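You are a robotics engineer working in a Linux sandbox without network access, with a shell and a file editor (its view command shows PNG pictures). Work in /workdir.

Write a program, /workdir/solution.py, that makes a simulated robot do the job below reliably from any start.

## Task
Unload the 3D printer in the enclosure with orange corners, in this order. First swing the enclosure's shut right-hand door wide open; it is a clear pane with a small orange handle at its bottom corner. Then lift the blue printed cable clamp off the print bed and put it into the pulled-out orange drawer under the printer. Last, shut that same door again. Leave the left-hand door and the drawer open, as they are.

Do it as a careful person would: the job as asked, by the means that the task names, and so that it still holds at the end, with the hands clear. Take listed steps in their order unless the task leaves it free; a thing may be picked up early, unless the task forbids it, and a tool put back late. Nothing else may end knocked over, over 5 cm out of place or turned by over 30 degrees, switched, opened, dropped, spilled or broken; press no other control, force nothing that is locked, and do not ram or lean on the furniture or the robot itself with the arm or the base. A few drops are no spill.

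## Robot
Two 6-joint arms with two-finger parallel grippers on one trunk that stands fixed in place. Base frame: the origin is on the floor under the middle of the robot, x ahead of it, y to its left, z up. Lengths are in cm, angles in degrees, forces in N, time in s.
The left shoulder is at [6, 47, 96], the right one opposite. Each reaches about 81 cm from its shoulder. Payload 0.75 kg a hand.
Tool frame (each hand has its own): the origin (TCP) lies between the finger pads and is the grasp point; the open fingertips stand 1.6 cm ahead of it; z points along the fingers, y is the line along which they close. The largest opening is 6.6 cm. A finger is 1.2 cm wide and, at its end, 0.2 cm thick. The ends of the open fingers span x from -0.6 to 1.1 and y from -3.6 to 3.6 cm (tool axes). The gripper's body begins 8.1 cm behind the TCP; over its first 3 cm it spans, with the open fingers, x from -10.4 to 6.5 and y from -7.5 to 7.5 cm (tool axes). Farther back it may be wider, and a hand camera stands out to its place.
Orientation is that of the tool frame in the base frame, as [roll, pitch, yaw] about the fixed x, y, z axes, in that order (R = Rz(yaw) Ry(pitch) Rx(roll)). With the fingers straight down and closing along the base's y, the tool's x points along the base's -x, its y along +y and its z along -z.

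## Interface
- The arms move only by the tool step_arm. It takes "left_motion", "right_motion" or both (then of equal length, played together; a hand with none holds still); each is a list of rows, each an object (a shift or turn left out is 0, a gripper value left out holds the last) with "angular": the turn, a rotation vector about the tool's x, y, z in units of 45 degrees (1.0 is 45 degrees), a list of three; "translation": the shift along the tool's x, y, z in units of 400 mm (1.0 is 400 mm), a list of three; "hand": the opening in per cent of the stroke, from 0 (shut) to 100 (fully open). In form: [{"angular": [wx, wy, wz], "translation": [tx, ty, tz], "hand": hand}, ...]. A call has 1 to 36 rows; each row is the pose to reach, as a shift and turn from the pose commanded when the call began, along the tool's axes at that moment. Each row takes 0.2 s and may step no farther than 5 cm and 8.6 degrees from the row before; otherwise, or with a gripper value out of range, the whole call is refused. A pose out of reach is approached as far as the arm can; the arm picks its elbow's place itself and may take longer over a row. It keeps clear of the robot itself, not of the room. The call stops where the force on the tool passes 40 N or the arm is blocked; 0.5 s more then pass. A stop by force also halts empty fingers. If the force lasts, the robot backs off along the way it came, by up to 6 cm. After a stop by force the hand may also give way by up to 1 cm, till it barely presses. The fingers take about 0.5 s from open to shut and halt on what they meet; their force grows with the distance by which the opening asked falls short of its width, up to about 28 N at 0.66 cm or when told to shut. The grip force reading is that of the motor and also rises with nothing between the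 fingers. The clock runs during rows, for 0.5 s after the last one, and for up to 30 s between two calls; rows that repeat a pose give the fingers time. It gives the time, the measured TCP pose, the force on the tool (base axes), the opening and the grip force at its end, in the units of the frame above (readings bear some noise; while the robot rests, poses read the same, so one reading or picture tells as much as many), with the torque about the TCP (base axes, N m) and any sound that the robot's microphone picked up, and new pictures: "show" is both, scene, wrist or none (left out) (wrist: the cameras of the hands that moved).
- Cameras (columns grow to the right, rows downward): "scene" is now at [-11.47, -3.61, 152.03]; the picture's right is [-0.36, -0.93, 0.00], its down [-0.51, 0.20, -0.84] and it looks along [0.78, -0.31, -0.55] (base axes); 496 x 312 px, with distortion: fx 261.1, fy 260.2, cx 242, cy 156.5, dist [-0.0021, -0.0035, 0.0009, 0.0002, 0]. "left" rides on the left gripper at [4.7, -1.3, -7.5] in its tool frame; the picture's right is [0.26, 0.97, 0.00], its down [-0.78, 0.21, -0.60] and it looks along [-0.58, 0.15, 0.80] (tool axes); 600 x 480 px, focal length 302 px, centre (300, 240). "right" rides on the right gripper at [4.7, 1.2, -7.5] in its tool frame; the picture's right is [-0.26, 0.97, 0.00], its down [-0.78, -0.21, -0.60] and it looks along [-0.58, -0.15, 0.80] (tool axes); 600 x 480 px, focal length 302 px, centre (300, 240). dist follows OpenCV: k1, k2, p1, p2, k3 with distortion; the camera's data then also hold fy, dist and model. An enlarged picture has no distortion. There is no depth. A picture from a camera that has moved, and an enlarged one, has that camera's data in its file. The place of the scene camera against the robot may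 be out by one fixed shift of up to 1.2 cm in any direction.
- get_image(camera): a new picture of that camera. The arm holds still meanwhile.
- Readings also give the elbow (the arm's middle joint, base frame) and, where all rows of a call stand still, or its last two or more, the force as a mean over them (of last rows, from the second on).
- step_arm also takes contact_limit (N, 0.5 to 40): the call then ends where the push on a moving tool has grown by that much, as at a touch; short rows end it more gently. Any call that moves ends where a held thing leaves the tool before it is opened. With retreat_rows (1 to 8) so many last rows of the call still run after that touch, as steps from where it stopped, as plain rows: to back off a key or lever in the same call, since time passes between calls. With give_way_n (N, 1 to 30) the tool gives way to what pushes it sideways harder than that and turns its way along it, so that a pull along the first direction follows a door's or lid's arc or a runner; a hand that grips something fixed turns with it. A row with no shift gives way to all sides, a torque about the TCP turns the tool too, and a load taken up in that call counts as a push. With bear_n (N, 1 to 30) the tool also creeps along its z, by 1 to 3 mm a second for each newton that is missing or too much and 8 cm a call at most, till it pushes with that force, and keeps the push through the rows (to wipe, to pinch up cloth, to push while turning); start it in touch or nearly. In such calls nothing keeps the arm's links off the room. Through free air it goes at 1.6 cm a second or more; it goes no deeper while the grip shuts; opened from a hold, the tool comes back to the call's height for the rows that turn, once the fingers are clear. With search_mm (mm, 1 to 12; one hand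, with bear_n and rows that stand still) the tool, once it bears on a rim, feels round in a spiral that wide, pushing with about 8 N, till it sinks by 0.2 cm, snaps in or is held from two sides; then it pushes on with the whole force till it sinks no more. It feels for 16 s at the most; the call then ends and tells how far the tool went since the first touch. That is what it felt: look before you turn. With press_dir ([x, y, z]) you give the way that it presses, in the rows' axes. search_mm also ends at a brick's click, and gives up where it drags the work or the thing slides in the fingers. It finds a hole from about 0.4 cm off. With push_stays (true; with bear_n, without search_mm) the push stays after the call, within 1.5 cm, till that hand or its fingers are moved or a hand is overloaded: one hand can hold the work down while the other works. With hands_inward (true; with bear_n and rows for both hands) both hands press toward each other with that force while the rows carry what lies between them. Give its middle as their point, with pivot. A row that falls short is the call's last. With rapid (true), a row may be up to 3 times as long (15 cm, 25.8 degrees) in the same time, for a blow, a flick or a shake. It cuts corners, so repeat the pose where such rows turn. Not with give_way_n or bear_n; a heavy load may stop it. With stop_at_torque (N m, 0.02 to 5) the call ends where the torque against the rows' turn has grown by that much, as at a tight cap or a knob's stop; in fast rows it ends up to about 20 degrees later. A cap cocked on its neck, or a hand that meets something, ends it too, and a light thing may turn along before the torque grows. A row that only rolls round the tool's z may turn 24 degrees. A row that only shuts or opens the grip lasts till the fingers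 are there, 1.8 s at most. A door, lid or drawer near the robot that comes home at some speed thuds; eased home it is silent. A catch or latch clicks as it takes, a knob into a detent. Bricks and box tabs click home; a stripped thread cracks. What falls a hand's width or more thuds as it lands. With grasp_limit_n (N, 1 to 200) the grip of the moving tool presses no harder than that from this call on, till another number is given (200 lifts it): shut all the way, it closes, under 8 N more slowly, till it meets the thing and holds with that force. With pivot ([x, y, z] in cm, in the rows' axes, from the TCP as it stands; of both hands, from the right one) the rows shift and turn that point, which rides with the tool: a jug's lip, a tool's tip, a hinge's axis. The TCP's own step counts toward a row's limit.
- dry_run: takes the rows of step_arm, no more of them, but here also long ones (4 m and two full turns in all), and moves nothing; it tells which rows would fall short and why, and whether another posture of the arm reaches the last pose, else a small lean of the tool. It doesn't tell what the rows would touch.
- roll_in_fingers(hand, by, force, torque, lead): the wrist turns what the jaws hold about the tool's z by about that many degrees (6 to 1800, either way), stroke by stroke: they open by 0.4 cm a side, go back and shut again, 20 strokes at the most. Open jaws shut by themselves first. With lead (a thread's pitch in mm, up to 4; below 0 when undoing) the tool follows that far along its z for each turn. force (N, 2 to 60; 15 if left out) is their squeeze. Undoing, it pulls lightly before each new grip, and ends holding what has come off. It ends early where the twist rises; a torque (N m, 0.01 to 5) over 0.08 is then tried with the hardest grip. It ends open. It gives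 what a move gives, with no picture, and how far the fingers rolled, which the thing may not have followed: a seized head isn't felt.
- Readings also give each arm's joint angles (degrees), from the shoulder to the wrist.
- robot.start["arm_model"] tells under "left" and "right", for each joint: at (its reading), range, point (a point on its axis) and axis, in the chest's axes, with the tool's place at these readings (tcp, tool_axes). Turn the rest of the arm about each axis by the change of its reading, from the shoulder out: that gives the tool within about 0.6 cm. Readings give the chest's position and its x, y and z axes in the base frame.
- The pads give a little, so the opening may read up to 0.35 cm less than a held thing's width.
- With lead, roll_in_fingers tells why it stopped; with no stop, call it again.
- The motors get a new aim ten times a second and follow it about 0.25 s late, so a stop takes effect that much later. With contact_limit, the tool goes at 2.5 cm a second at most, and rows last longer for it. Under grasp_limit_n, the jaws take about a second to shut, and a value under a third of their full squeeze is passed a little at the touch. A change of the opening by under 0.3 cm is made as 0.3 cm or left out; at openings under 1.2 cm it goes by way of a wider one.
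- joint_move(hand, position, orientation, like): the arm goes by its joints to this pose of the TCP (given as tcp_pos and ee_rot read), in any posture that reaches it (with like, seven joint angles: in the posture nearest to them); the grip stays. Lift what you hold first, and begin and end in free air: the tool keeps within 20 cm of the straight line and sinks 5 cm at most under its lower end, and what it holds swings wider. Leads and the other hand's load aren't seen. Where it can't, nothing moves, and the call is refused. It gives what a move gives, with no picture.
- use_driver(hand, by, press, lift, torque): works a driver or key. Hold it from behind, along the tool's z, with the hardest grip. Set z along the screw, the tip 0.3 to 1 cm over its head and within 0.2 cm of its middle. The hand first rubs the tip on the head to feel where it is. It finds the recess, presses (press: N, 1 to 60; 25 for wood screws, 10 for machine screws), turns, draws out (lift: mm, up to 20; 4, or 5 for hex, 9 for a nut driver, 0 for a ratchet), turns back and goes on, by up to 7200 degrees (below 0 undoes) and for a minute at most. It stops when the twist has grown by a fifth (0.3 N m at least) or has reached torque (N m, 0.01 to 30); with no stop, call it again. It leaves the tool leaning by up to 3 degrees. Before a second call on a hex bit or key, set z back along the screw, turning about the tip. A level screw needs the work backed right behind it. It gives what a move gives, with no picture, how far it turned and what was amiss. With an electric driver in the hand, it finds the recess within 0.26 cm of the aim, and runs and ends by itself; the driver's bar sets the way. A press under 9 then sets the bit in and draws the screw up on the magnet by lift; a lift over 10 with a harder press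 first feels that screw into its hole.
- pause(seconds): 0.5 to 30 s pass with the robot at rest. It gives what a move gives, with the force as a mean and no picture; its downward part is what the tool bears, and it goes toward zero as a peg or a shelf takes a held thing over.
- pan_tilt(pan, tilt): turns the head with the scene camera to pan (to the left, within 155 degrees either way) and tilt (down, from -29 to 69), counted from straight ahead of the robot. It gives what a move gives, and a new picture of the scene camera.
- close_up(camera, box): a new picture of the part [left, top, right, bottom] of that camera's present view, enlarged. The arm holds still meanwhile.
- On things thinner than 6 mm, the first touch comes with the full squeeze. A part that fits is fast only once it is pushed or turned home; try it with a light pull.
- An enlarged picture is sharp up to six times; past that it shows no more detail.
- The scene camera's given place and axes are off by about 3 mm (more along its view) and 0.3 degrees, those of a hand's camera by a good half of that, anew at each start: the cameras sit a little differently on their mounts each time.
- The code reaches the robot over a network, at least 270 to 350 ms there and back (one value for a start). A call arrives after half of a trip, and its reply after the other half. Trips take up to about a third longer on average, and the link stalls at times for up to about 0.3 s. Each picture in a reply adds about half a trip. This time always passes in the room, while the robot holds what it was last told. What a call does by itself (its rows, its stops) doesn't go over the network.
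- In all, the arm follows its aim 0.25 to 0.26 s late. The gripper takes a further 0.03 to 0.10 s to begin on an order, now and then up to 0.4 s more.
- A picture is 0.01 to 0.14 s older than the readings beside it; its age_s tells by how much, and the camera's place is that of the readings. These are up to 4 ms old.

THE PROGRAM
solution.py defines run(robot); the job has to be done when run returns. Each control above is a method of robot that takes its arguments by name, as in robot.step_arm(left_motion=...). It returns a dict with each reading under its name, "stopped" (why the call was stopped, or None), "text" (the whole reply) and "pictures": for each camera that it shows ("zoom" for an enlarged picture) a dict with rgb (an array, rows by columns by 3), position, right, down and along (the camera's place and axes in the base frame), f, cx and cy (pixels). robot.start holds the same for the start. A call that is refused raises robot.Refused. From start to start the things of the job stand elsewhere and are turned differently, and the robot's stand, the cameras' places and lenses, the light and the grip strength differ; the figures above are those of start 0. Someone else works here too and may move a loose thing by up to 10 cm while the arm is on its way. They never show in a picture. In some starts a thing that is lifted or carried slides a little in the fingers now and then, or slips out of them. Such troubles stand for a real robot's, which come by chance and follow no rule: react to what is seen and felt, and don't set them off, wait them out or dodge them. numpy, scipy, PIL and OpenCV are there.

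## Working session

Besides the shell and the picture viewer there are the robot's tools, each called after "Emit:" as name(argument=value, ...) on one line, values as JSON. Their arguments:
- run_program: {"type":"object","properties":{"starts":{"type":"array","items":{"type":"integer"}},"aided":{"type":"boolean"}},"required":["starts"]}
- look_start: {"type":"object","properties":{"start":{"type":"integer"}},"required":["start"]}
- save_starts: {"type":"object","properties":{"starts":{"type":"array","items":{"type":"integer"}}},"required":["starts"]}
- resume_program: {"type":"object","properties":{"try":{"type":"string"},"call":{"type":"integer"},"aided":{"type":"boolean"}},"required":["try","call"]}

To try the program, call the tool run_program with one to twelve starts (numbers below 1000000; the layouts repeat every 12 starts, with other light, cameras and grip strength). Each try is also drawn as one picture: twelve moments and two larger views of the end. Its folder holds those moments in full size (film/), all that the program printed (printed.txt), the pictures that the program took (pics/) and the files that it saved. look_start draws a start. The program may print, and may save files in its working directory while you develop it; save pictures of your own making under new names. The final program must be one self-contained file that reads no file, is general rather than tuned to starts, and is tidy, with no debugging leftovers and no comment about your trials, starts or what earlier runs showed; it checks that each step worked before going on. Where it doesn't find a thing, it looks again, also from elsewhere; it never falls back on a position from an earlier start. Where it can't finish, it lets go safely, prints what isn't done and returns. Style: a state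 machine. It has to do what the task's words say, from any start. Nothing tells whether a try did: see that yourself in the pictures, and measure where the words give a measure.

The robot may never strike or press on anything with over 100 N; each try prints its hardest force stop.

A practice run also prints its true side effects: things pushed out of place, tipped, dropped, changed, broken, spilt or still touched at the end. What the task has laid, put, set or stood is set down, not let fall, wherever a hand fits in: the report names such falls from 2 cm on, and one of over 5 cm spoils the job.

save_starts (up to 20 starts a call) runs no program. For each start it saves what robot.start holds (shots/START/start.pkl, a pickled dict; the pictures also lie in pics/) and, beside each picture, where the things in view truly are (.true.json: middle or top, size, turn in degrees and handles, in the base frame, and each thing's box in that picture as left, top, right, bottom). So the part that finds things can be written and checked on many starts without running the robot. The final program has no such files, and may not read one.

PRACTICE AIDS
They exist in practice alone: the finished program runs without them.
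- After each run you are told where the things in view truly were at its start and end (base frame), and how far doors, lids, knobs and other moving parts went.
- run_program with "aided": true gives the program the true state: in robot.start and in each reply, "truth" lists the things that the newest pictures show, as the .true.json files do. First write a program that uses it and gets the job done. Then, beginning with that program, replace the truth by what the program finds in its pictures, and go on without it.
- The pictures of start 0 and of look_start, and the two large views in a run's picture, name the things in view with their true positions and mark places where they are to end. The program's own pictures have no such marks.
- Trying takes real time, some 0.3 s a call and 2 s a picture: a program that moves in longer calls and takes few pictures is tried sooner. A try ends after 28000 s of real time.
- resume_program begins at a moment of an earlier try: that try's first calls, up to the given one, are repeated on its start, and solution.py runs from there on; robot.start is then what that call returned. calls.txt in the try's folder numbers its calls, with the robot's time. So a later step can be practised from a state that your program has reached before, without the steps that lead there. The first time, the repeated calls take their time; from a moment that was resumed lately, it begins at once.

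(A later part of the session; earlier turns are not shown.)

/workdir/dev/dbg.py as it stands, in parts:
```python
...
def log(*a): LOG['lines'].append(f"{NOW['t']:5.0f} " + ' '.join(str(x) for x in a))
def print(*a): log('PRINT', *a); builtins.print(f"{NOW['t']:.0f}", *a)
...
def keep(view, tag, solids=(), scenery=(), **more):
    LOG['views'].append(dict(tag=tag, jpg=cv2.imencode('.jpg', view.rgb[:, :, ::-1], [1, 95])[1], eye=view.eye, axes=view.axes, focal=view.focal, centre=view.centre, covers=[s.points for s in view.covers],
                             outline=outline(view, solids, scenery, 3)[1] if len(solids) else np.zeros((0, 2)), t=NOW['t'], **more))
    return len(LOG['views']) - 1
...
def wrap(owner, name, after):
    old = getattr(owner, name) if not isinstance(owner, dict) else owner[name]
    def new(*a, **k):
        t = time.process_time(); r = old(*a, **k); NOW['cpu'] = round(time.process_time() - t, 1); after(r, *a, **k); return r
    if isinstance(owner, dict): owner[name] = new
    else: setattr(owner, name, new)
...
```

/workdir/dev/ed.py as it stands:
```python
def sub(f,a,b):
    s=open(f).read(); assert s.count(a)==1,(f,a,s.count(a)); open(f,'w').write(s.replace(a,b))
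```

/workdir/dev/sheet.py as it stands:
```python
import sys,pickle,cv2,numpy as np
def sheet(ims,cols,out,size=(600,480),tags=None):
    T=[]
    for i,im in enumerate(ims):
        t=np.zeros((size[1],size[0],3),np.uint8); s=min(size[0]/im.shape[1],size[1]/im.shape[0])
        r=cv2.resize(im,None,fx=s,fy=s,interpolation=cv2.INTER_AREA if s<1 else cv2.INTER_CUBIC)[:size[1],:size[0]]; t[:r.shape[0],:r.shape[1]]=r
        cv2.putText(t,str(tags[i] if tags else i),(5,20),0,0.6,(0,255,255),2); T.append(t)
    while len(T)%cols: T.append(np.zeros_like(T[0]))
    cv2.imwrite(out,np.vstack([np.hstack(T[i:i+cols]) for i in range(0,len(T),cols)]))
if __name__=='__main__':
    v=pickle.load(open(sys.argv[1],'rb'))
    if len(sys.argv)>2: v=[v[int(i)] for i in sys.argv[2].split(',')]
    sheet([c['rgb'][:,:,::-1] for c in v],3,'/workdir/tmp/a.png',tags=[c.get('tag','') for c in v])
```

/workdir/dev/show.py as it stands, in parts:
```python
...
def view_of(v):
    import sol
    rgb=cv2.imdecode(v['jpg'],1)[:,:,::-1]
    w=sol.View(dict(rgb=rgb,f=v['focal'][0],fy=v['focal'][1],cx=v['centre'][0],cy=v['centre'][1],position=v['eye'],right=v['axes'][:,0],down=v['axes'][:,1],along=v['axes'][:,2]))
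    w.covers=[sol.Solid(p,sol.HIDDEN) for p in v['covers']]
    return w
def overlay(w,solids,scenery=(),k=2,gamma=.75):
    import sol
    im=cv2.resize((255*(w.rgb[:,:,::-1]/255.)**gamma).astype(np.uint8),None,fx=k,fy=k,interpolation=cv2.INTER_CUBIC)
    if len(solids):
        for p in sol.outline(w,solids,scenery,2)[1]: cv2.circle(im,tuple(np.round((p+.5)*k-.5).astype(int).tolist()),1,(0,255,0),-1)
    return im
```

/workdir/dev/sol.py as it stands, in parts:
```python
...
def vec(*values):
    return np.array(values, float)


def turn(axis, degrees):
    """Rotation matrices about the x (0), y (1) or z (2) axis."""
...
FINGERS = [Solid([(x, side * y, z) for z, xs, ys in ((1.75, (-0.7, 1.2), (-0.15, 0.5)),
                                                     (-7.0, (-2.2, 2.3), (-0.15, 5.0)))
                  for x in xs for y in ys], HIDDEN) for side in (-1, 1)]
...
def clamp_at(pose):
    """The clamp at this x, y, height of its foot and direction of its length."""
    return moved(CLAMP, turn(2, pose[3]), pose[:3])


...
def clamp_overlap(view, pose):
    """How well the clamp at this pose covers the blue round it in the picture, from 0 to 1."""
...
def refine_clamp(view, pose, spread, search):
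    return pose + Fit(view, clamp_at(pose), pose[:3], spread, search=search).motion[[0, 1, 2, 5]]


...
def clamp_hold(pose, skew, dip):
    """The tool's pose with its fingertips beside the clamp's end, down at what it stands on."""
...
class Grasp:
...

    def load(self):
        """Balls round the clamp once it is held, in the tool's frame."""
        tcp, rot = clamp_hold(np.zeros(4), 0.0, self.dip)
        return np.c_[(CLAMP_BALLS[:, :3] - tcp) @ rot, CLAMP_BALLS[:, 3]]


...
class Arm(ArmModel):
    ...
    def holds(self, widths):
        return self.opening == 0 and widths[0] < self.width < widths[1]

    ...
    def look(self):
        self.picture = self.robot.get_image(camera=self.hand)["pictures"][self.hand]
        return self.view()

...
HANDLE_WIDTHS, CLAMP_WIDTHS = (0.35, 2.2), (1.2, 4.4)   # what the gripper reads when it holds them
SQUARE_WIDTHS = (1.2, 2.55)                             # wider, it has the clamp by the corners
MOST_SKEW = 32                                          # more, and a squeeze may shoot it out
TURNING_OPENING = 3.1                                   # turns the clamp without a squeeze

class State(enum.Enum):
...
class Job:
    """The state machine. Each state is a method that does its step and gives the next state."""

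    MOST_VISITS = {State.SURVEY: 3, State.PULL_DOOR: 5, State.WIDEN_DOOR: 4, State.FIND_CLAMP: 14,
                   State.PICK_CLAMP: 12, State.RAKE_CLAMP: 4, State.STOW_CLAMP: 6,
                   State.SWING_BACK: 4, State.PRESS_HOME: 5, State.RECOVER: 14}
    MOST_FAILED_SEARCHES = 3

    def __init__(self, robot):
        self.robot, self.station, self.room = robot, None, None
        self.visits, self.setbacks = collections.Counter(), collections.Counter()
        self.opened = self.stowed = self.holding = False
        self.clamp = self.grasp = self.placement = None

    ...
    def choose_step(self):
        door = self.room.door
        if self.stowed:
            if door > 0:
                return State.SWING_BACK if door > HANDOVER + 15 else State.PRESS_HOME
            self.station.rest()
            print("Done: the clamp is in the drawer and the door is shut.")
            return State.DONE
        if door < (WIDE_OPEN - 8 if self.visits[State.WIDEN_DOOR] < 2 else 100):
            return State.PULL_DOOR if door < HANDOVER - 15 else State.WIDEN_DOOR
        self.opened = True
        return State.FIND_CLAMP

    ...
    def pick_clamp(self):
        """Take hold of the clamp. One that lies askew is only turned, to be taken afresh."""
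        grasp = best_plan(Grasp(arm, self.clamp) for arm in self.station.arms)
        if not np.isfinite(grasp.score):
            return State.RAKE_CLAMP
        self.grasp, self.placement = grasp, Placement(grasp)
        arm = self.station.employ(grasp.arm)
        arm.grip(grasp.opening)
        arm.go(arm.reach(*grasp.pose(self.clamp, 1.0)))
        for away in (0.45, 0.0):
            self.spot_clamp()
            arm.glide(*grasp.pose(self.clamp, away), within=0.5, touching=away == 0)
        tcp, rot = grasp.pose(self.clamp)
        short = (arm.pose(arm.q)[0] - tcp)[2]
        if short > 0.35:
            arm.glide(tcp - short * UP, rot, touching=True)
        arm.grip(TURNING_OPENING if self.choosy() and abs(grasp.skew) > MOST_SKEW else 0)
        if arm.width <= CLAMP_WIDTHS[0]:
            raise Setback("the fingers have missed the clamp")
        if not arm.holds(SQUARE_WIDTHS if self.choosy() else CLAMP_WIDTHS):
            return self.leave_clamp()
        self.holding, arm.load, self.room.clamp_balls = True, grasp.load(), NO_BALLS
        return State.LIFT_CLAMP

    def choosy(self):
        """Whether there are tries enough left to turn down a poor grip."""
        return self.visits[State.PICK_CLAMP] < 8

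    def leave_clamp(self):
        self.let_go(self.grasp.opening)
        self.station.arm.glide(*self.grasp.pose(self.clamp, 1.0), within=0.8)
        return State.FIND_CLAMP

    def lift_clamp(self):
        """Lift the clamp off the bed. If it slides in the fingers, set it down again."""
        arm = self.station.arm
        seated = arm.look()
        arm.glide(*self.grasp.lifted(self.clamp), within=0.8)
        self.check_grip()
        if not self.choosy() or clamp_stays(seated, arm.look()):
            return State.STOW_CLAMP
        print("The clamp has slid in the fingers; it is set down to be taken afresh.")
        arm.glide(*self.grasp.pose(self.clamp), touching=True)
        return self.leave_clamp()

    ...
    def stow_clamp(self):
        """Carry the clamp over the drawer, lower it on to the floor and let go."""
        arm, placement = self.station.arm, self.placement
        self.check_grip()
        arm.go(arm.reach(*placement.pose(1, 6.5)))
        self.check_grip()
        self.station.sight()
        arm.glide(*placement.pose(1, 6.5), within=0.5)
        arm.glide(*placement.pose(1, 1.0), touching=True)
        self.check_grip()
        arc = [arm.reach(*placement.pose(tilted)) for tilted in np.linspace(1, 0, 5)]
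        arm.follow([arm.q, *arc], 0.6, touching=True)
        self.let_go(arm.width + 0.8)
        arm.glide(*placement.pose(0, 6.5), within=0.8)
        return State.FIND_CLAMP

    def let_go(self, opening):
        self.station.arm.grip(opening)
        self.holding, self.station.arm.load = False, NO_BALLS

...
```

View /workdir/tmp/a.png

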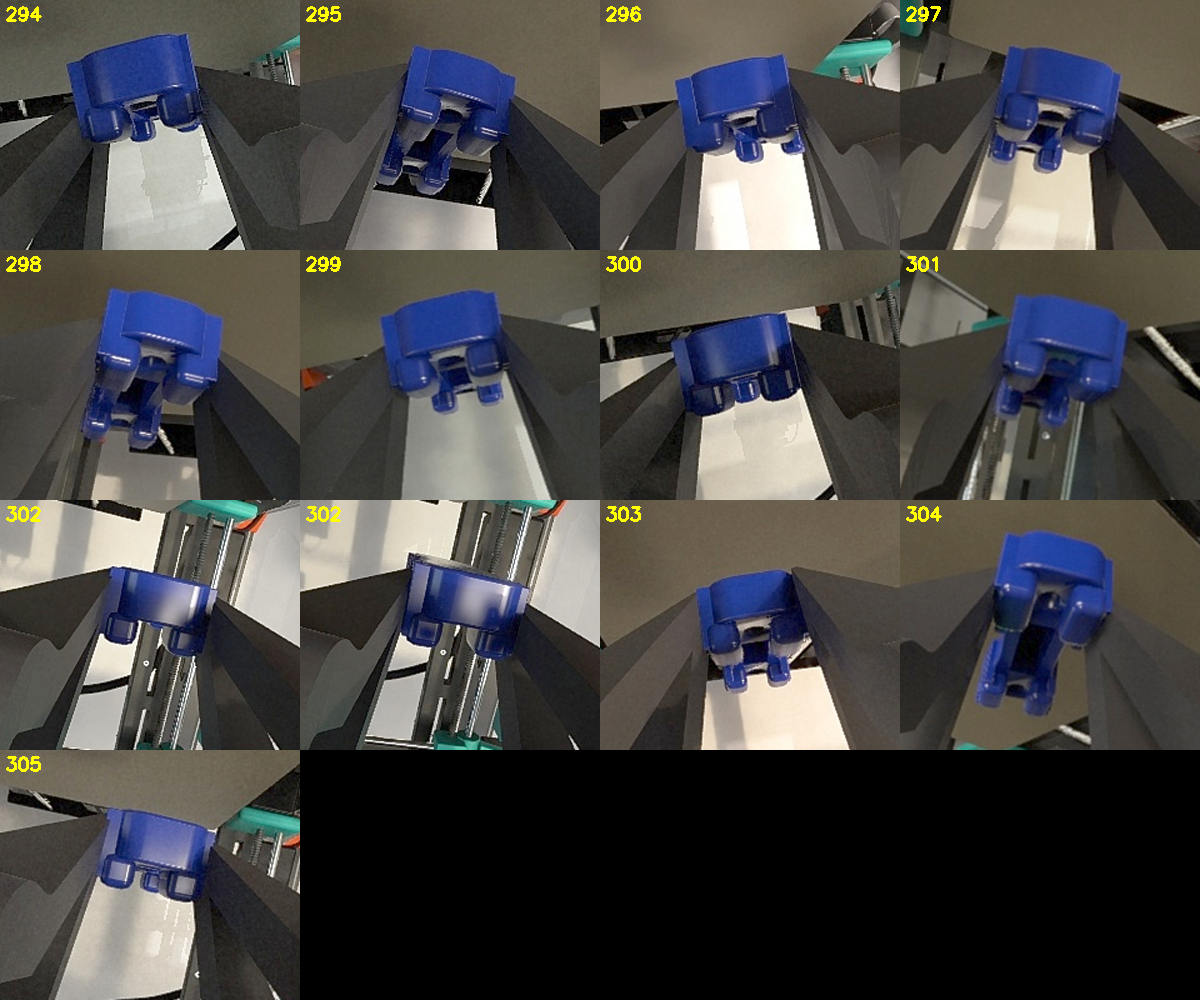

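```bash
cd /workdir/dev; cat p2.py
```

```text
# -------------------------------------------------------------------------------------- seeing

PLAIN, ORANGE, TEAL, BLUE, HIDDEN = range(5)


class Solid:
    """A convex part of a model, with the colour it shows."""

    def __init__(self, points, colour):
        self.points, self.colour = np.array(points, float), colour
        hull = ConvexHull(self.points)
        self.facets = hull.equations
        self.planes = np.unique(np.round(hull.equations, 5), axis=0)
        self.edges = np.array([(corner[k - 1], corner[k - 2], i, j)
                               for i, corner in enumerate(hull.simplices)
                               for k, j in enumerate(hull.neighbors[i]) if i < j])

    def moved(self, rot, shift):
        other = copy.copy(self)
        other.points = self.points @ rot.T + shift
        other.facets, other.planes = (
            np.c_[p[:, :3] @ rot.T, p[:, 3] - p[:, :3] @ rot.T @ shift]
            for p in (self.facets, self.planes))
        return other

    def rim(self, eye):
        """The ends of the edges that make its silhouette from the eye."""
        front = self.facets[:, :3] @ eye + self.facets[:, 3] > 0
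        return self.points[self.edges[front[self.edges[:, 2]] != front[self.edges[:, 3]], :2]]

    def depth(self, eye, rays):
        slope = rays @ self.planes[:, :3].T
        slope[np.abs(slope) < 1e-9] = 1e-9
        t = -(self.planes[:, :3] @ eye + self.planes[:, 3]) / slope
        enter, leave = np.where(slope < 0, t, 0).max(1), np.where(slope > 0, t, 1e9).min(1)
        return np.where(enter < leave, enter, np.inf)


def block(colour, *box):
    return Solid(corners(*box), colour)


def moved(solids, rot=np.eye(3), shift=np.zeros(3)):
    return [solid.moved(rot, shift) for solid in solids]


def knob(colour, foot, radius, height):
    """A round control on the printer's sloping panel."""
    ring = turn(2, np.arange(0, 360, 30)) @ vec(radius, 0, 0)
    return Solid(np.r_[ring, ring + vec(0, 0, height)] @ turn(1, -45).T + foot, colour)


def drawer_solids(front, y0, y1):
    lip = [(x, y, z) for x, inset in ((front, 0), (front - 2, 1.25))
           for y in (y0 + inset, y1 - inset) for z in (-10.1, -10.0)]
    return [block(ORANGE, front, front + 22, y0, y1, -10.05, -5.58), Solid(lip, ORANGE)]


LANDMARKS = [
    Solid([(s + lift, y, s - 0.23) for s in (1.78, 5.48) for y in (6.92, 12.88)
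           for lift in (0, 0.02)], TEAL),                       # the printer's name plate
    knob(TEAL, vec(3.7, 28.0, 3.5), 1.03, 1.22),                # dial
    knob(ORANGE, vec(2.81, 15.8, 2.69), 0.77, 0.3),             # stop key
    *drawer_solids(0.25, 21.9, 38.34),                          # shut drawer
    block(ORANGE, 0.54, 5.6, -5.4, 0.0, -7.42, -4.88),          # corner pieces
    block(ORANGE, 0.54, 5.6, 44.2, 49.6, -7.42, -4.88),
    block(ORANGE, 0.54, 5.6, -5.4, 0.0, 0.0, 1.65),
    block(PLAIN, 0.49, 55.6, -5.4, 49.6, -4.88, -0.02),         # table top
    block(PLAIN, 0.7, 5.5, -5.3, -0.1, -40.0, 43.0),            # posts
    block(PLAIN, 0.7, 5.5, 44.3, 49.5, -40.0, -5.0),
    block(PLAIN, 4.8, 29.0, 6.9, 32.0, 6.3, BED_Z)]             # print bed
DRAWER = drawer_solids(0.0, 4.0, 20.58)                         # with its front at x = 0
DOOR = [
    block(ORANGE, -0.47, 0.24, 18.59, 21.79, 0.39, 1.76),       # the handle's block and tab
    Solid([(x, y, z) for x, y in ((-0.47, 18.96), (-0.47, 21.73), (-2.87, 20.54), (-2.87, 21.73))
           for z in (0.43, 1.05)], ORANGE),
    block(ORANGE, -0.54, 0.24, -0.41, 5.02, 0.34, 2.32)]        # lower hinge
LEFT_DOOR = [Solid(solid.points * vec(1, -1, 1), solid.colour) for solid in DOOR]
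CLAMP = [  # along x, standing on z = 0: its waist, its two ends and their four posts
    block(BLUE, -1.8, 1.8, -0.87, 0.87, 0.0, 1.1),
    *(Solid([(end * x, side * y, z) for x, y in ((1.6, 1.24), (3.25, 1.24), (3.47, 0.55))
             for side in (-1, 1) for z in (0.0, 1.1)], BLUE) for end in (-1, 1)),
    *(block(BLUE, x - 0.76, x + 0.76, y - 0.3, y + 0.3, 0.0, 1.83)
      for x in (-2.5, 2.5) for y in (-0.88, 0.88))]
FINGERS = [Solid([(x, side * y, z) for z, xs, ys in ((1.75, (-0.7, 1.2), (-0.15, 0.5)),
                                                     (-7.0, (-2.2, 2.3), (-0.15, 5.0)))
                  for x in xs for y in ys], HIDDEN) for side in (-1, 1)]


def door_at(angle):
    return moved(DOOR, turn(2, angle))


def left_door_at(angle):
    return moved(LEFT_DOOR, turn(2, -angle), LEFT_HINGE)


def drawer_at(front):
    return moved(DRAWER, shift=vec(front, 0, 0))


def clamp_at(pose):
    """The clamp at this x, y, height of its foot and direction of its length."""
    return moved(CLAMP, turn(2, pose[3]), pose[:3])


def colour_layers(rgb):
    """How strongly each pixel shows each colour, and how surely it has it (from 0 to 1).

    Bright light washes orange out, and makes the dark things round it glow.
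    """
    r, g, b = cv2.GaussianBlur(rgb.astype(np.float32), (0, 0), 0.8).transpose(2, 0, 1)
    orange = r - 1.3 * g - 0.2 * b + np.clip(2.5 * (r - 200), 0, 130)
    tint = np.array([0 * r, orange, (g + b) / 2 - 1.25 * r, b - 0.9 * g - r / 2])
    brightness = np.maximum(np.maximum(r, g), b)
    glare = 0.7 * cv2.dilate(r * (orange > 40), np.ones((21, 21)))
    washed_out = np.minimum((r - 235) / 12, (r - b - 45) / 25)
    purity = tint / (brightness + 20)
    purity[ORANGE] = (orange - 7) / (np.maximum(brightness, glare) + 20)
    mask = (purity - 0.1) / 0.15
    mask[ORANGE] = np.maximum(mask[ORANGE], washed_out)
    return tint, np.clip(mask, 0, 1)


class View:
    """A picture with its camera's pose, and what in it hides the scene."""

    def __init__(self, picture):
        self.focal = vec(picture["f"], picture.get("fy", picture["f"]))
        self.centre = vec(picture["cx"], picture["cy"])
        self.eye = np.array(picture["position"], float)
        axes = np.c_[picture["right"], picture["down"], picture["along"]]
        self.axes = Rotation.from_matrix(axes).as_matrix()
        self.covers = []
        self.rgb = np.ascontiguousarray(picture["rgb"])
        self.size = vec(*self.rgb.shape[1::-1])
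        if picture.get("dist") is not None:
            lens = np.diag([*self.focal, 1.0])
            lens[:2, 2] = self.centre
            self.rgb = cv2.undistort(self.rgb, lens, np.array(picture["dist"], float))
        self.tint, self.mask = colour_layers(self.rgb)

    def moved(self, rot, shift):
        other = copy.copy(self)
        other.eye, other.axes = rot @ self.eye + shift, rot @ self.axes
        other.covers = moved(self.covers, rot, shift)
        return other

    def project(self, points):
        local = (points - self.eye) @ self.axes
        return local[..., :2] / np.maximum(local[..., 2:], 1e-3) * self.focal + self.centre

    def inside(self, pixels, border=3):
        return ((pixels > border) & (pixels < self.size - 1 - border)).all(-1)

    def rays(self, pixels):
        return np.c_[(pixels - self.centre) / self.focal, np.ones(len(pixels))] @ self.axes.T

    def on_level(self, pixels, z):
        rays = self.rays(pixels)
        return self.eye + rays * (z - self.eye[2]) / rays[:, 2:]

    def cast(self, solids, pixels):
        """Which solid each pixel shows (len(solids) for none), its colour and its depth."""
        rays = self.rays(pixels)
        depth = np.array([s.depth(self.eye, rays) for s in solids] + [np.full(len(rays), 1e6)])
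        which = depth.argmin(0)
        return which, np.array([s.colour for s in solids] + [PLAIN])[which], depth.min(0)

    @staticmethod
    def sample(layers, colours, pixels):
        layer = np.broadcast_to(colours, pixels.shape[:-1])
        return map_coordinates(layers, [layer, pixels[..., 1], pixels[..., 0]], order=1)


def outline(view, solids, scenery=(), spacing=6):
    """Points on the visible colour boundaries that the solids should show.

    Gives the points, their pixels, the outward normals and the colours inside and outside.
    """
    owner, points, along = [np.zeros(0, int)], [np.zeros((0, 3))], [np.zeros((0, 3))]
    for k, solid in enumerate(solids):
        for ends in solid.rim(view.eye):
            count = int(min(80, np.linalg.norm(np.diff(view.project(ends), axis=0)) / spacing)) + 1
            points.append(ends[0] + np.outer((np.arange(count) + 0.5) / count, ends[1] - ends[0]))
            along.append(np.tile(ends[1] - ends[0], (count, 1)))
            owner.append(np.full(count, k))
    owner, points, along = (np.concatenate(a) for a in (owner, points, along))
    keep = ((points - view.eye) @ view.axes[:, 2] > 2) & view.inside(view.project(points))
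    owner, points, along = owner[keep], points[keep], along[keep]
    pixels = view.project(points)
    normals = (view.project(points + 1e-4 * along) - pixels)[:, ::-1] * vec(1, -1)
    middles = np.array([solid.points.mean(0) for solid in solids])[owner]
    inward = view.project(points + 1e-3 * (middles - points)) - pixels
    normals *= (-np.sign((inward * normals).sum(1))
                / (np.linalg.norm(normals, axis=1) + 1e-12))[:, None]
    everything = [*solids, *scenery, *view.covers]
    (_, deep, _), (shown, inner, _), (_, outer, _), (_, far, _) = (
        view.cast(everything, pixels + offset * normals) for offset in (-2.5, -0.3, 0.3, 2.5))
    keep = (shown == owner) & (deep == inner) & (far == outer) & (outer != inner)
    keep &= outer != HIDDEN
    return points[keep], pixels[keep], normals[keep], inner[keep], outer[keep]


def contrast(view, layers, boundary, offsets):
    """How much more of the inner colour than of the outer shows along the boundary's normals."""
    _, pixels, normals, inner, outer = boundary
    probes = pixels[:, None] + normals[:, None] * offsets[:, None]
    return view.sample(layers, inner[:, None], probes) - view.sample(layers, outer[:, None], probes)


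def nearest_edges(view, boundary, reach):
    """How far along each normal the picture has its edge, and whether it has one."""
    offsets = np.arange(-reach - 3, reach + 3.1, 0.5)
    tint, mask = (contrast(view, layers, boundary, offsets) for layers in (view.tint, view.mask))
    drop, offsets = tint[:, 4:-8] - tint[:, 8:-4], offsets[6:-6]
    score = np.where(mask[:, :-12] - mask[:, 12:] > 0.5, np.maximum(drop, 0), 0)
    score = score * np.exp(-0.5 * (offsets / reach) ** 2)
    peak = score.max(1)
    near = np.abs(offsets - offsets[score.argmax(1)][:, None]) <= 1.5
    weight = score * near * (score > 0.6 * peak[:, None])
    return weight @ offsets / (weight.sum(1) + 1e-9), peak > 3


def agreement(view, solids, scenery=(), slack=3.0):
    """How many of the solids' boundary points the picture bears out, and how many there are."""
    boundary = outline(view, solids, scenery, spacing=3)
    sides = contrast(view, view.mask, boundary, vec(-slack, slack))
    return (sides[:, 0] - sides[:, 1]).sum(), len(sides)


def picture_shift(view, solids, reach=80, cell=4):
    """The shift in pixels that best lays the solids' colours on the picture's."""
    width, height = (view.size // cell).astype(int)
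    pad = reach // cell
    rows, columns = grid(range(-pad, height + pad), range(-pad, width + pad))
    pixels = (np.c_[columns, rows] + 0.5) * cell - 0.5
    expected, covered = (view.cast(some, pixels)[1].reshape(height + 2 * pad, -1)
                         for some in (solids, view.covers))
    score = 0
    for colour in {solid.colour for solid in solids} - {PLAIN}:
        pattern = (expected == colour).astype(np.float32)
        pattern -= cv2.GaussianBlur(pattern, (0, 0), 5)
        seen = cv2.resize(view.mask[colour, :height * cell, :width * cell], (width, height),
                          interpolation=cv2.INTER_AREA) * (covered[pad:-pad, pad:-pad] != HIDDEN)
        score = score + cv2.matchTemplate(pattern, seen.astype(np.float32), cv2.TM_CCORR)
    row, column = np.unravel_index(score.argmax(), score.shape)
    return (pad - vec(column, row)) * cell


class Fit:
    """The small motion about a pivot that lays a model's outline on a picture.

    spread gives the expected size of the motion: three shifts, then three turns.
    """

    def __init__(self, view, solids, pivot, spread, scenery=(), search=True):
        self.pivot, self.motion = pivot, np.zeros(6)
        prior = np.diag(1 / np.array(spread, float) ** 2)
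        self.information, self.support, self.share = prior, 0, 0.0
        points = outline(view, solids, scenery)[0]
        if len(points) < 10:
            return
        if search:
            slopes = self.slopes(view, points)[1].reshape(-1, 6)
            shift, weight = np.tile(picture_shift(view, solids), len(points)), 0.04 / len(points)
            self.motion = np.linalg.solve(weight * slopes.T @ slopes + prior,
                                          weight * slopes.T @ shift)
        for reach in (20, 20, 14, 14, 9, 9, 6, 4, 3)[0 if search else 2:]:
            rot, shift = self.transform()
            boundary = outline(view, moved(solids, rot, shift), scenery)
            offsets, found = nearest_edges(view, boundary, reach)
            points, pixels, normals = (a[found] for a in boundary[:3])
            points, edges = (points - shift) @ rot, pixels + normals * offsets[found, None]
            scale = max(reach / 4, 1.0)
            for _ in range(4):
                pixels, slopes = self.slopes(view, points)
                miss = ((edges - pixels) * normals).sum(1)
                slopes = np.einsum("ij,ijk->ik", normals, slopes)
                weight = 1 / (1 + (miss / scale) ** 2) ** 2 / (8 * scale ** 2)
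                self.information = slopes.T * weight @ slopes + prior
                self.motion = self.motion + np.linalg.solve(
                    self.information, slopes.T @ (weight * miss) - prior @ self.motion)
        self.support = int((np.abs(miss) < 1.5).sum())
        self.share = self.support / max(len(found), 1)

    def transform(self, motion=None):
        motion = self.motion if motion is None else motion
        rot = from_rotvec(motion[3:])
        return rot, self.pivot - rot @ self.pivot + motion[:3]

    def inverse(self):
        rot, shift = self.transform()
        return rot.T, -rot.T @ shift

    def slopes(self, view, points):
        def pixels(motion):
            rot, shift = self.transform(motion)
            return view.project(points @ rot.T + shift)
        now = pixels(self.motion)
        return now, np.stack([(pixels(self.motion + 1e-3 * d) - now) / 1e-3 for d in np.eye(6)], -1)


def search_enclosure(view):
    """The enclosure's rough x, y, z and yaw in the base frame, from a whole scene picture."""
    marks = [  # colour, weight, box
        (TEAL, 2.0, (2.3, 2.3, 7.5, 12.3, 2.1, 2.1)), (TEAL, 1.0, (3.2, 3.2, 28, 28, 4.0, 4.0)),
        (ORANGE, 1.0, (-1.5, -0.3, 20, 21.3, 1.0, 1.0)), (ORANGE, 1.0, (0, 0, -4, 4, 1.0, 1.0)),
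        (ORANGE, 1.5, (0.2, 0.2, 23, 37, -9, -6.5)), (ORANGE, 1.5, (-6, -3, 5, 19.5, -6, -6)),
        (ORANGE, 1.0, (0.5, 0.5, -4.5, -1, -6.5, -6)), (ORANGE, -2.0, (0.5, 0.5, 0, 16, -4, -2)),
        (ORANGE, -1.5, (0.5, 0.5, 24, 40, -4, -1)), (ORANGE, -1.0, (-9, -6, 24, 36, -9, -9))]
    layers = np.array([cv2.GaussianBlur(layer, (0, 0), 1.2) for layer in view.mask])
    x, y = grid(np.arange(25, 85, 0.8), np.arange(-70, 45, 0.8))
    places, best = np.c_[x, y, np.full(len(x), TABLE_HEIGHT)], (-np.inf, None)
    for yaw in range(-30, 31, 3):
        score = 0
        for colour, weight, box in marks:
            points = np.unique(np.r_[corners(*box), [corners(*box).mean(0)]], axis=0)
            pixels = view.project(places[:, None] + points @ turn(2, yaw).T)
            score = score + weight * view.sample(layers, colour, pixels).mean(1)
        if score.max() > best[0]:
            best = score.max(), vec(*places[score.argmax()], yaw)
    return best[1]


def best_setting(view, model, settings, scenery, slack=4.0):
    """The setting of a moving part that the picture bears out best; None if there is none."""
    scores = np.array([agreement(view, model(value), scenery, slack) for value in settings])
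    top = scores[:, 0].argmax()
    if scores[top, 0] < max(8, 0.4 * scores[top, 1]):
        return None
    near = slice(max(top - 2, 0), top + 3)
    weight = np.maximum(scores[near, 0] - 0.8 * scores[top, 0], 0)
    return float(weight @ settings[near] / weight.sum())


def refine_door(view, angle, scenery):
    """The door's angle, from a picture and an estimate that is good to a few degrees."""
    fit = Fit(view, door_at(angle), np.zeros(3), (0.05, 0.05, 0.1, 0.02, 0.02, 3), scenery, False)
    return angle + fit.motion[5] if fit.support >= 15 and fit.share > 0.5 else angle


def clamp_sightings(view, room):
    """Where the picture shows blue things of the clamp's size: their feet, the largest first."""
    blue = cv2.morphologyEx((view.mask[BLUE] > 0.5).astype(np.uint8), cv2.MORPH_CLOSE,
                            np.ones((5, 5)))
    _, _, stats, middles = cv2.connectedComponentsWithStats(blue)
    supports = [(BED_Z, 3.5, 30, 6, 33), (DRAWER_FLOOR_Z, room.drawer_front, 3, *DRAWER_Y),
                (0.0, 0, 45, -2, 46)]
    found = []
    for area, middle in zip(stats[1:, cv2.CC_STAT_AREA], middles[1:]):
        for level, x0, x1, y0, y1 in supports:
            x, y, z = point = view.on_level(middle[None], level + 0.9)[0]
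            depth = (point - view.eye) @ view.axes[:, 2]
            size = area * depth ** 2 / view.focal.prod()
            if depth > 0 and x0 < x < x1 and y0 < y < y1:
                if 2 < size < 30:
                    found.append((size, x, y, level))
                break
    return [vec(*foot) for _, *foot in sorted(found, reverse=True)]


def clamp_overlap(view, pose):
    """How well the clamp at this pose covers the blue round it in the picture, from 0 to 1."""
    drawn, covered = np.zeros((2, *view.mask.shape[1:]), np.uint8)
    for layer, solids in ((drawn, clamp_at(pose)), (covered, view.covers)):
        for solid in solids:
            pixels = np.clip(view.project(solid.points), -3000, 3000)
            cv2.fillConvexPoly(layer, cv2.convexHull(np.round(pixels).astype(np.int32)), 1)
    reach = int(np.sqrt(drawn.sum()) / 4) * 2 + 1
    counted = cv2.dilate(drawn, np.ones((reach, reach))) * (1 - covered)
    blue = view.mask[BLUE] * counted
    return (blue * drawn).sum() / (np.maximum(blue, drawn * counted).sum() + 50)


def clamp_stays(before, after):
    """Whether two pictures of a hand show the clamp sitting the same way in its fingers."""
    blues = np.array([before.mask[BLUE], after.mask[BLUE]])
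    return blues.min(0).sum() >= 0.45 * blues.max(0).sum()


def clamp_pose(view, foot):
    """The pose of the clamp that the picture shows at about this place."""
    pose = max((vec(*foot, yaw) for yaw in range(0, 180, 10)), key=lambda p: clamp_overlap(view, p))
    return refine_clamp(view, pose, (0.7, 0.7, 0.05, 0.1, 0.1, 8), search=False)


def refine_clamp(view, pose, spread, search):
    return pose + Fit(view, clamp_at(pose), pose[:3], spread, search=search).motion[[0, 1, 2, 5]]


def drawer_contents(view, front):
    """Balls round what lies in the drawer: round things that rest on their thickest part."""
    rows, columns = grid(range(int(view.size[1])), range(int(view.size[0])))
    pixels = np.c_[columns, rows]
    x, y, _ = view.on_level(pixels, -5.6).T
    inside = (x > front + 0.5) & (y > DRAWER_Y[0] + 0.5) & (y < DRAWER_Y[1] - 0.5)
    inside &= view.on_level(pixels, -4.9)[:, 0] < 0.2
    scale = np.linalg.norm(view.eye - vec(front / 2, 12, DRAWER_FLOOR_Z)) / view.focal.mean()
    orange = view.tint[ORANGE]
    floor = cv2.morphologyEx(orange, cv2.MORPH_CLOSE, np.ones((int(1.5 / scale),) * 2))
    foreign = (view.mask[ORANGE] < 0.3) | (orange < 0.45 * floor)
    foreign = (foreign & inside.reshape(foreign.shape)).astype(np.uint8)
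    thickness = cv2.distanceTransform(foreign, cv2.DIST_L2, 5)
    things = cv2.connectedComponents(cv2.dilate(foreign, np.ones((9, 9))))[1]
    heights, balls = {}, []
    while thickness.max() * scale > 0.12 and len(balls) < 60:
        row, column = np.unravel_index(thickness.argmax(), thickness.shape)
        radius = thickness[row, column] * scale
        level = DRAWER_FLOOR_Z + heights.setdefault(things[row, column], radius)
        balls.append([*view.on_level(vec(column, row)[None], level)[0], radius])
        cv2.circle(thickness, (int(column), int(row)), int((radius + 0.6) / scale), 0, -1)
    return np.array(balls).reshape(-1, 4)
```

```bash
cd /workdir/dev; cat > s3.py <<'E'
import sys,glob,pickle,cv2,numpy as np,re
from sheet import sheet
from show import view_of,overlay
from sol import *
np.set_printoptions(precision=2,suppress=True)
ims=[];tags=[]
for f in sorted(sum((glob.glob(f'../runs/{p}/log.pkl') for p in sys.argv[1:]),[])):
    L=pickle.load(open(f,'rb')); V=L['views']
    for i,l in enumerate(L['lines']):
        if ' seat ' not in l: continue
        k=int(l.split('seat')[1].split()[0]); v=V[k]; w=view_of(v)
        c=[x for x in L['lines'][:i] if '  clamp [' in x][-1]; est=np.array([float(x) for x in re.findall(r'-?\d+\.?\d*',c.split('->')[1])][:4])
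        A=np.r_[FINGERS[0].points+vec(0,-1.2,0),FINGERS[1].points+vec(0,1.2,0)]; B=np.r_[v['covers'][0],v['covers'][1]]
        R=Rotation.align_vectors(B-B.mean(0),A-A.mean(0))[0].as_matrix(); tcp=B.mean(0)-R@A.mean(0)
        head=np.degrees(np.arctan2(-R[0,1],R[1,1])); dip=np.degrees(np.arcsin(-R[2,2]))
        t0,_=clamp_hold(vec(0,0,est[2],head),0.0,dip); exp=vec(*(tcp-t0)[:2],est[2],head)
        seen=refine_clamp(w,exp,(0.6,0.6,0.3,0.1,0.1,5),True)
        d=(seen-exp); off=d[:3]@turn(2,head)
        best=max((exp+vec(*(turn(2,head)@vec(s,0,z)),0) for s in np.arange(-1,1.6,.1) for z in (0,)),key=lambda p:clamp_overlap(w,p))
        print(f.split('start')[1][:-8],'dip %.0f'%dip,'zhigh %.2f'%(tcp-t0)[2],'off',off,'yaw %.1f'%d[3],'ovl %.2f -> %.2f'%(clamp_overlap(w,exp),clamp_overlap(w,seen)),'| slide %.1f %.2f'%(((best-exp)[:3]@turn(2,head))[0],clamp_overlap(w,best)))
        im=overlay(w,clamp_at(seen),k=2,gamma=.7); ims.append(im[220:620,360:840]); tags.append(f.split('start')[1][:-8])
sheet(ims,4,'/workdir/tmp/a.png',size=(300,250),tags=tags)
E
python s3.py '043*'
```

```text
294 dip 34 zhigh 0.20 off [-0.26 -0.22  0.02] yaw 0.6 ovl 0.78 -> 0.84 | slide -0.3 0.82
295 dip 56 zhigh 0.16 off [ 0.47 -0.37  0.16] yaw -2.2 ovl 0.56 -> 0.72 | slide 0.7 0.68
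296 dip 40 zhigh -0.05 off [ 0.19 -0.01  0.06] yaw 1.4 ovl 0.75 -> 0.79 | slide 0.3 0.80
297 dip 46 zhigh -0.12 off [ 0.1   0.08 -0.04] yaw -1.1 ovl 0.74 -> 0.74 | slide 0.0 0.74
298 dip 56 zhigh -0.13 off [0.12 0.01 0.01] yaw 0.8 ovl 0.71 -> 0.73 | slide 0.1 0.73
299 dip 42 zhigh -0.15 off [-0.01  0.02 -0.04] yaw -1.7 ovl 0.76 -> 0.80 | slide -0.2 0.78
300 dip 32 zhigh -0.03 off [-0.22 -0.05  0.12] yaw -0.9 ovl 0.73 -> 0.79 | slide 0.4 0.78
301 dip 48 zhigh -0.00 off [ 0.04  0.27 -0.02] yaw 2.0 ovl 0.76 -> 0.82 | slide -0.1 0.76
302 dip 24 zhigh -0.17 off [0.07 0.15 0.03] yaw -0.8 ovl 0.44 -> 0.45 | slide 0.5 0.45
302 dip 20 zhigh 0.02 off [ 0.01 -1.15  0.12] yaw 4.6 ovl 0.25 -> 0.46 | slide -1.0 0.29
303 dip 50 zhigh -0.06 off [ 0.7  -0.08  0.33] yaw -0.3 ovl 0.48 -> 0.61 | slide 1.3 0.61
304 dip 72 zhigh 0.06 off [ 0.13  0.03 -0.06] yaw -0.3 ovl 0.83 -> 0.85 | slide 0.1 0.84
305 dip 32 zhigh -0.07 off [0.56 0.07 0.12] yaw -2.0 ovl 0.52 -> 0.57 | slide 1.1 0.58
```

View /workdir/tmp/a.png

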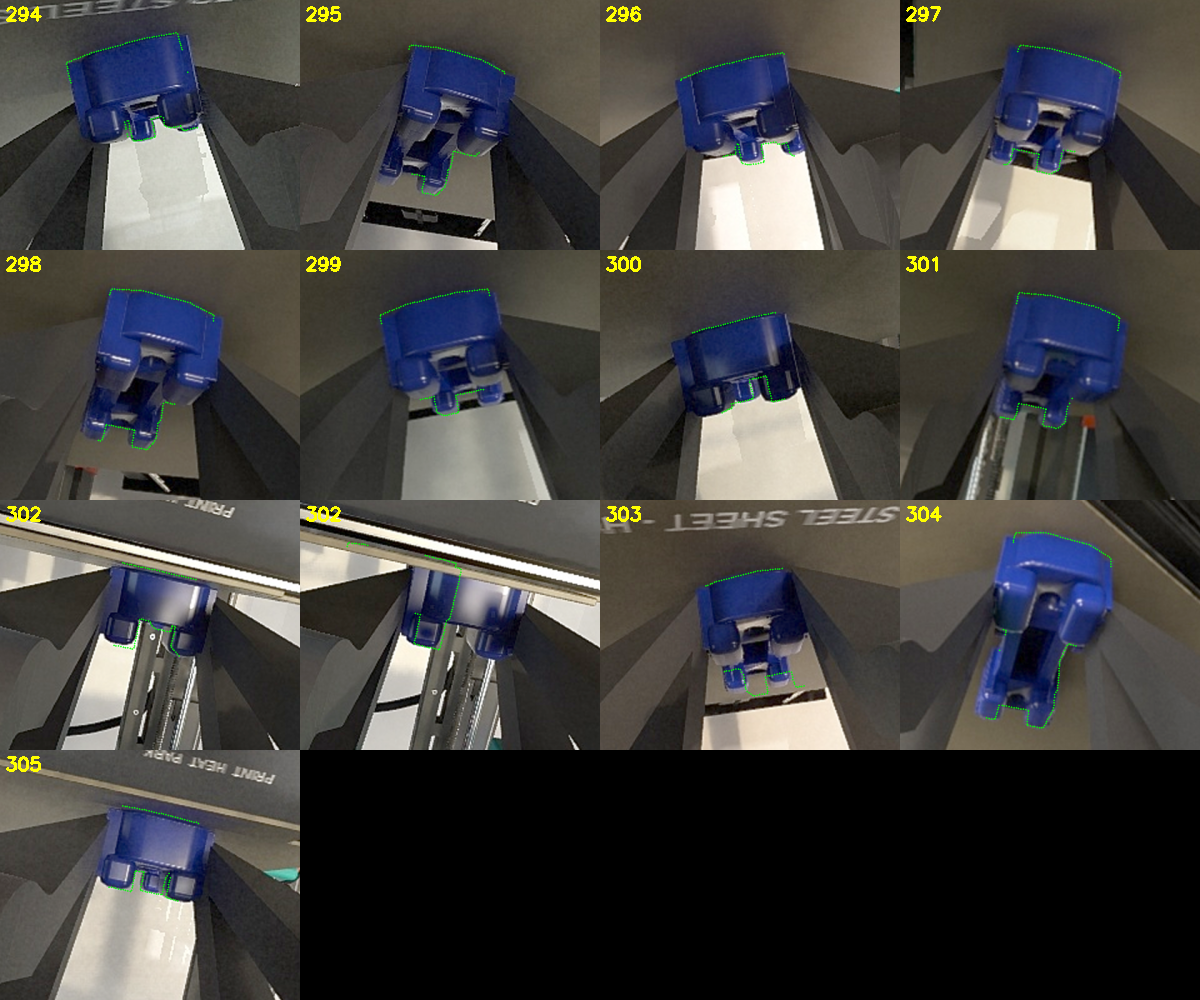

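```bash
cd /workdir/dev; cat ed.py; cat > e50.py <<'E'
from ed import sub
sub('p2.py','''def clamp_stays(before, after):''','''def clamp_sticks_out(view, pose):
    """Whether the held clamp shows farther along its length than at this pose."""
    farther = pose + vec(*(1.1 * turn(2, pose[3])[:, 0]), 0)
    return clamp_overlap(view, farther) > clamp_overlap(view, pose) + 0.02


def clamp_stays(before, after):''')
sub('p3.py','''    def load(self):
        """Balls round the clamp once''','''    def seat(self, clamp):
        """The pose that the clamp should have, now that the fingers have closed on it."""
        pose = vec(0, 0, clamp[2], clamp[3] + self.flip + self.skew)
        pose[:2] = (self.arm.pose(self.arm.q)[0] - clamp_hold(pose, 0.0, self.dip)[0])[:2]
        return pose

    def load(self):
        """Balls round the clamp once''')
sub('p6.py','''MOST_SKEW = 32                                          # more, and a squeeze may shoot it out
''','''SQUARE_SKEW = 12                                        # more, and it is squeezed toward the tips
MOST_SKEW = 32                                          # more, and a squeeze may shoot it out
''')
sub('p6.py','''State.FIND_CLAMP: 14,
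                   State.PICK_CLAMP: 12,''','''State.FIND_CLAMP: 18,
                   State.PICK_CLAMP: 14,''')
sub('p6.py','''        self.opened = self.stowed = self.holding = False
''','''        self.opened = self.holding = self.set_down = self.stowed = False
''')
sub('p6.py','''            print("Done: the clamp is in the drawer and the door is shut.")
''','''            print("Done: the clamp is in the drawer and the door is shut." if self.set_down else
                  "The door is shut and the clamp is in the drawer, but it was not set down there.")
''')
sub('p6.py','''        if not arm.holds(SQUARE_WIDTHS if self.choosy() else CLAMP_WIDTHS):
            return self.leave_clamp()
''','''        square = arm.holds(SQUARE_WIDTHS) and abs(grasp.skew) <= SQUARE_SKEW
        if not (square if self.choosy() else arm.holds(CLAMP_WIDTHS)):
            return self.leave_clamp()
''')
sub('p6.py','''self.visits[State.PICK_CLAMP] < 8''','''self.visits[State.PICK_CLAMP] < 10''')
sub('p6.py','''        """Lift the clamp off the bed. If it slides in the fingers, set it down again."""
        arm = self.station.arm
        seated = arm.look()
''','''        """Lift the clamp if it sits well in the fingers. If it slides, set it down again."""
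        arm = self.station.arm
        seated = arm.look()
        if self.choosy() and clamp_sticks_out(seated, self.grasp.seat(self.clamp)):
            print("The fingers have only the clamp's edge; it is taken afresh.")
            return self.leave_clamp()
''')
sub('p6.py','''        self.let_go(arm.width + 0.8)
''','''        self.set_down = arm.holds(CLAMP_WIDTHS)
        self.let_go(arm.width + 0.8)
''')
E
PYTHONPATH=. python e50.py; cat >> dbg.py <<'E'
def _out(r, view, pose):
    log('  sticks', r, ' '.join('%.2f' % clamp_overlap(view, pose + vec(*(s * turn(2, pose[3])[:, 0]), 0)) for s in (-.55, 0, .55, 1.1, 1.65)), keep(view, 'stick', clamp_at(pose)))
wrap(globals(), 'clamp_sticks_out', _out)
E
./build.sh dbg.py; sed -i "s/^        print(f.split('start')/        print(clamp_sticks_out(w,exp),f.split('start')/" s3.py; python s3.py '043*'; awk 'length>100' sol.py
```

```text
def sub(f,a,b):
    s=open(f).read(); assert s.count(a)==1,(f,a,s.count(a)); open(f,'w').write(s.replace(a,b))
False 294 dip 34 zhigh 0.20 off [-0.26 -0.22  0.02] yaw 0.6 ovl 0.78 -> 0.84 | slide -0.3 0.82
True 295 dip 56 zhigh 0.16 off [ 0.47 -0.37  0.16] yaw -2.2 ovl 0.56 -> 0.72 | slide 0.7 0.68
False 296 dip 40 zhigh -0.05 off [ 0.19 -0.01  0.06] yaw 1.4 ovl 0.75 -> 0.79 | slide 0.3 0.80
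False 297 dip 46 zhigh -0.12 off [ 0.1   0.08 -0.04] yaw -1.1 ovl 0.74 -> 0.74 | slide 0.0 0.74
False 298 dip 56 zhigh -0.13 off [0.12 0.01 0.01] yaw 0.8 ovl 0.71 -> 0.73 | slide 0.1 0.73
False 299 dip 42 zhigh -0.15 off [-0.01  0.02 -0.04] yaw -1.7 ovl 0.76 -> 0.80 | slide -0.2 0.78
False 300 dip 32 zhigh -0.03 off [-0.22 -0.05  0.12] yaw -0.9 ovl 0.73 -> 0.79 | slide 0.4 0.78
False 301 dip 48 zhigh -0.00 off [ 0.04  0.27 -0.02] yaw 2.0 ovl 0.76 -> 0.82 | slide -0.1 0.76
False 302 dip 24 zhigh -0.17 off [0.07 0.15 0.03] yaw -0.8 ovl 0.44 -> 0.45 | slide 0.5 0.45
False 302 dip 20 zhigh 0.02 off [ 0.01 -1.15  0.12] yaw 4.6 ovl 0.25 -> 0.46 | slide -1.0 0.29
True 303 dip 50 zhigh -0.06 off [ 0.7  -0.08  0.33] yaw -0.3 ovl 0.48 -> 0.61 | slide 1.3 0.61
False 304 dip 72 zhigh 0.06 off [ 0.13  0.03 -0.06] yaw -0.3 ovl 0.83 -> 0.85 | slide 0.1 0.84
True 305 dip 32 zhigh -0.07 off [0.56 0.07 0.12] yaw -2.0 ovl 0.52 -> 0.57 | slide 1.1 0.58
```

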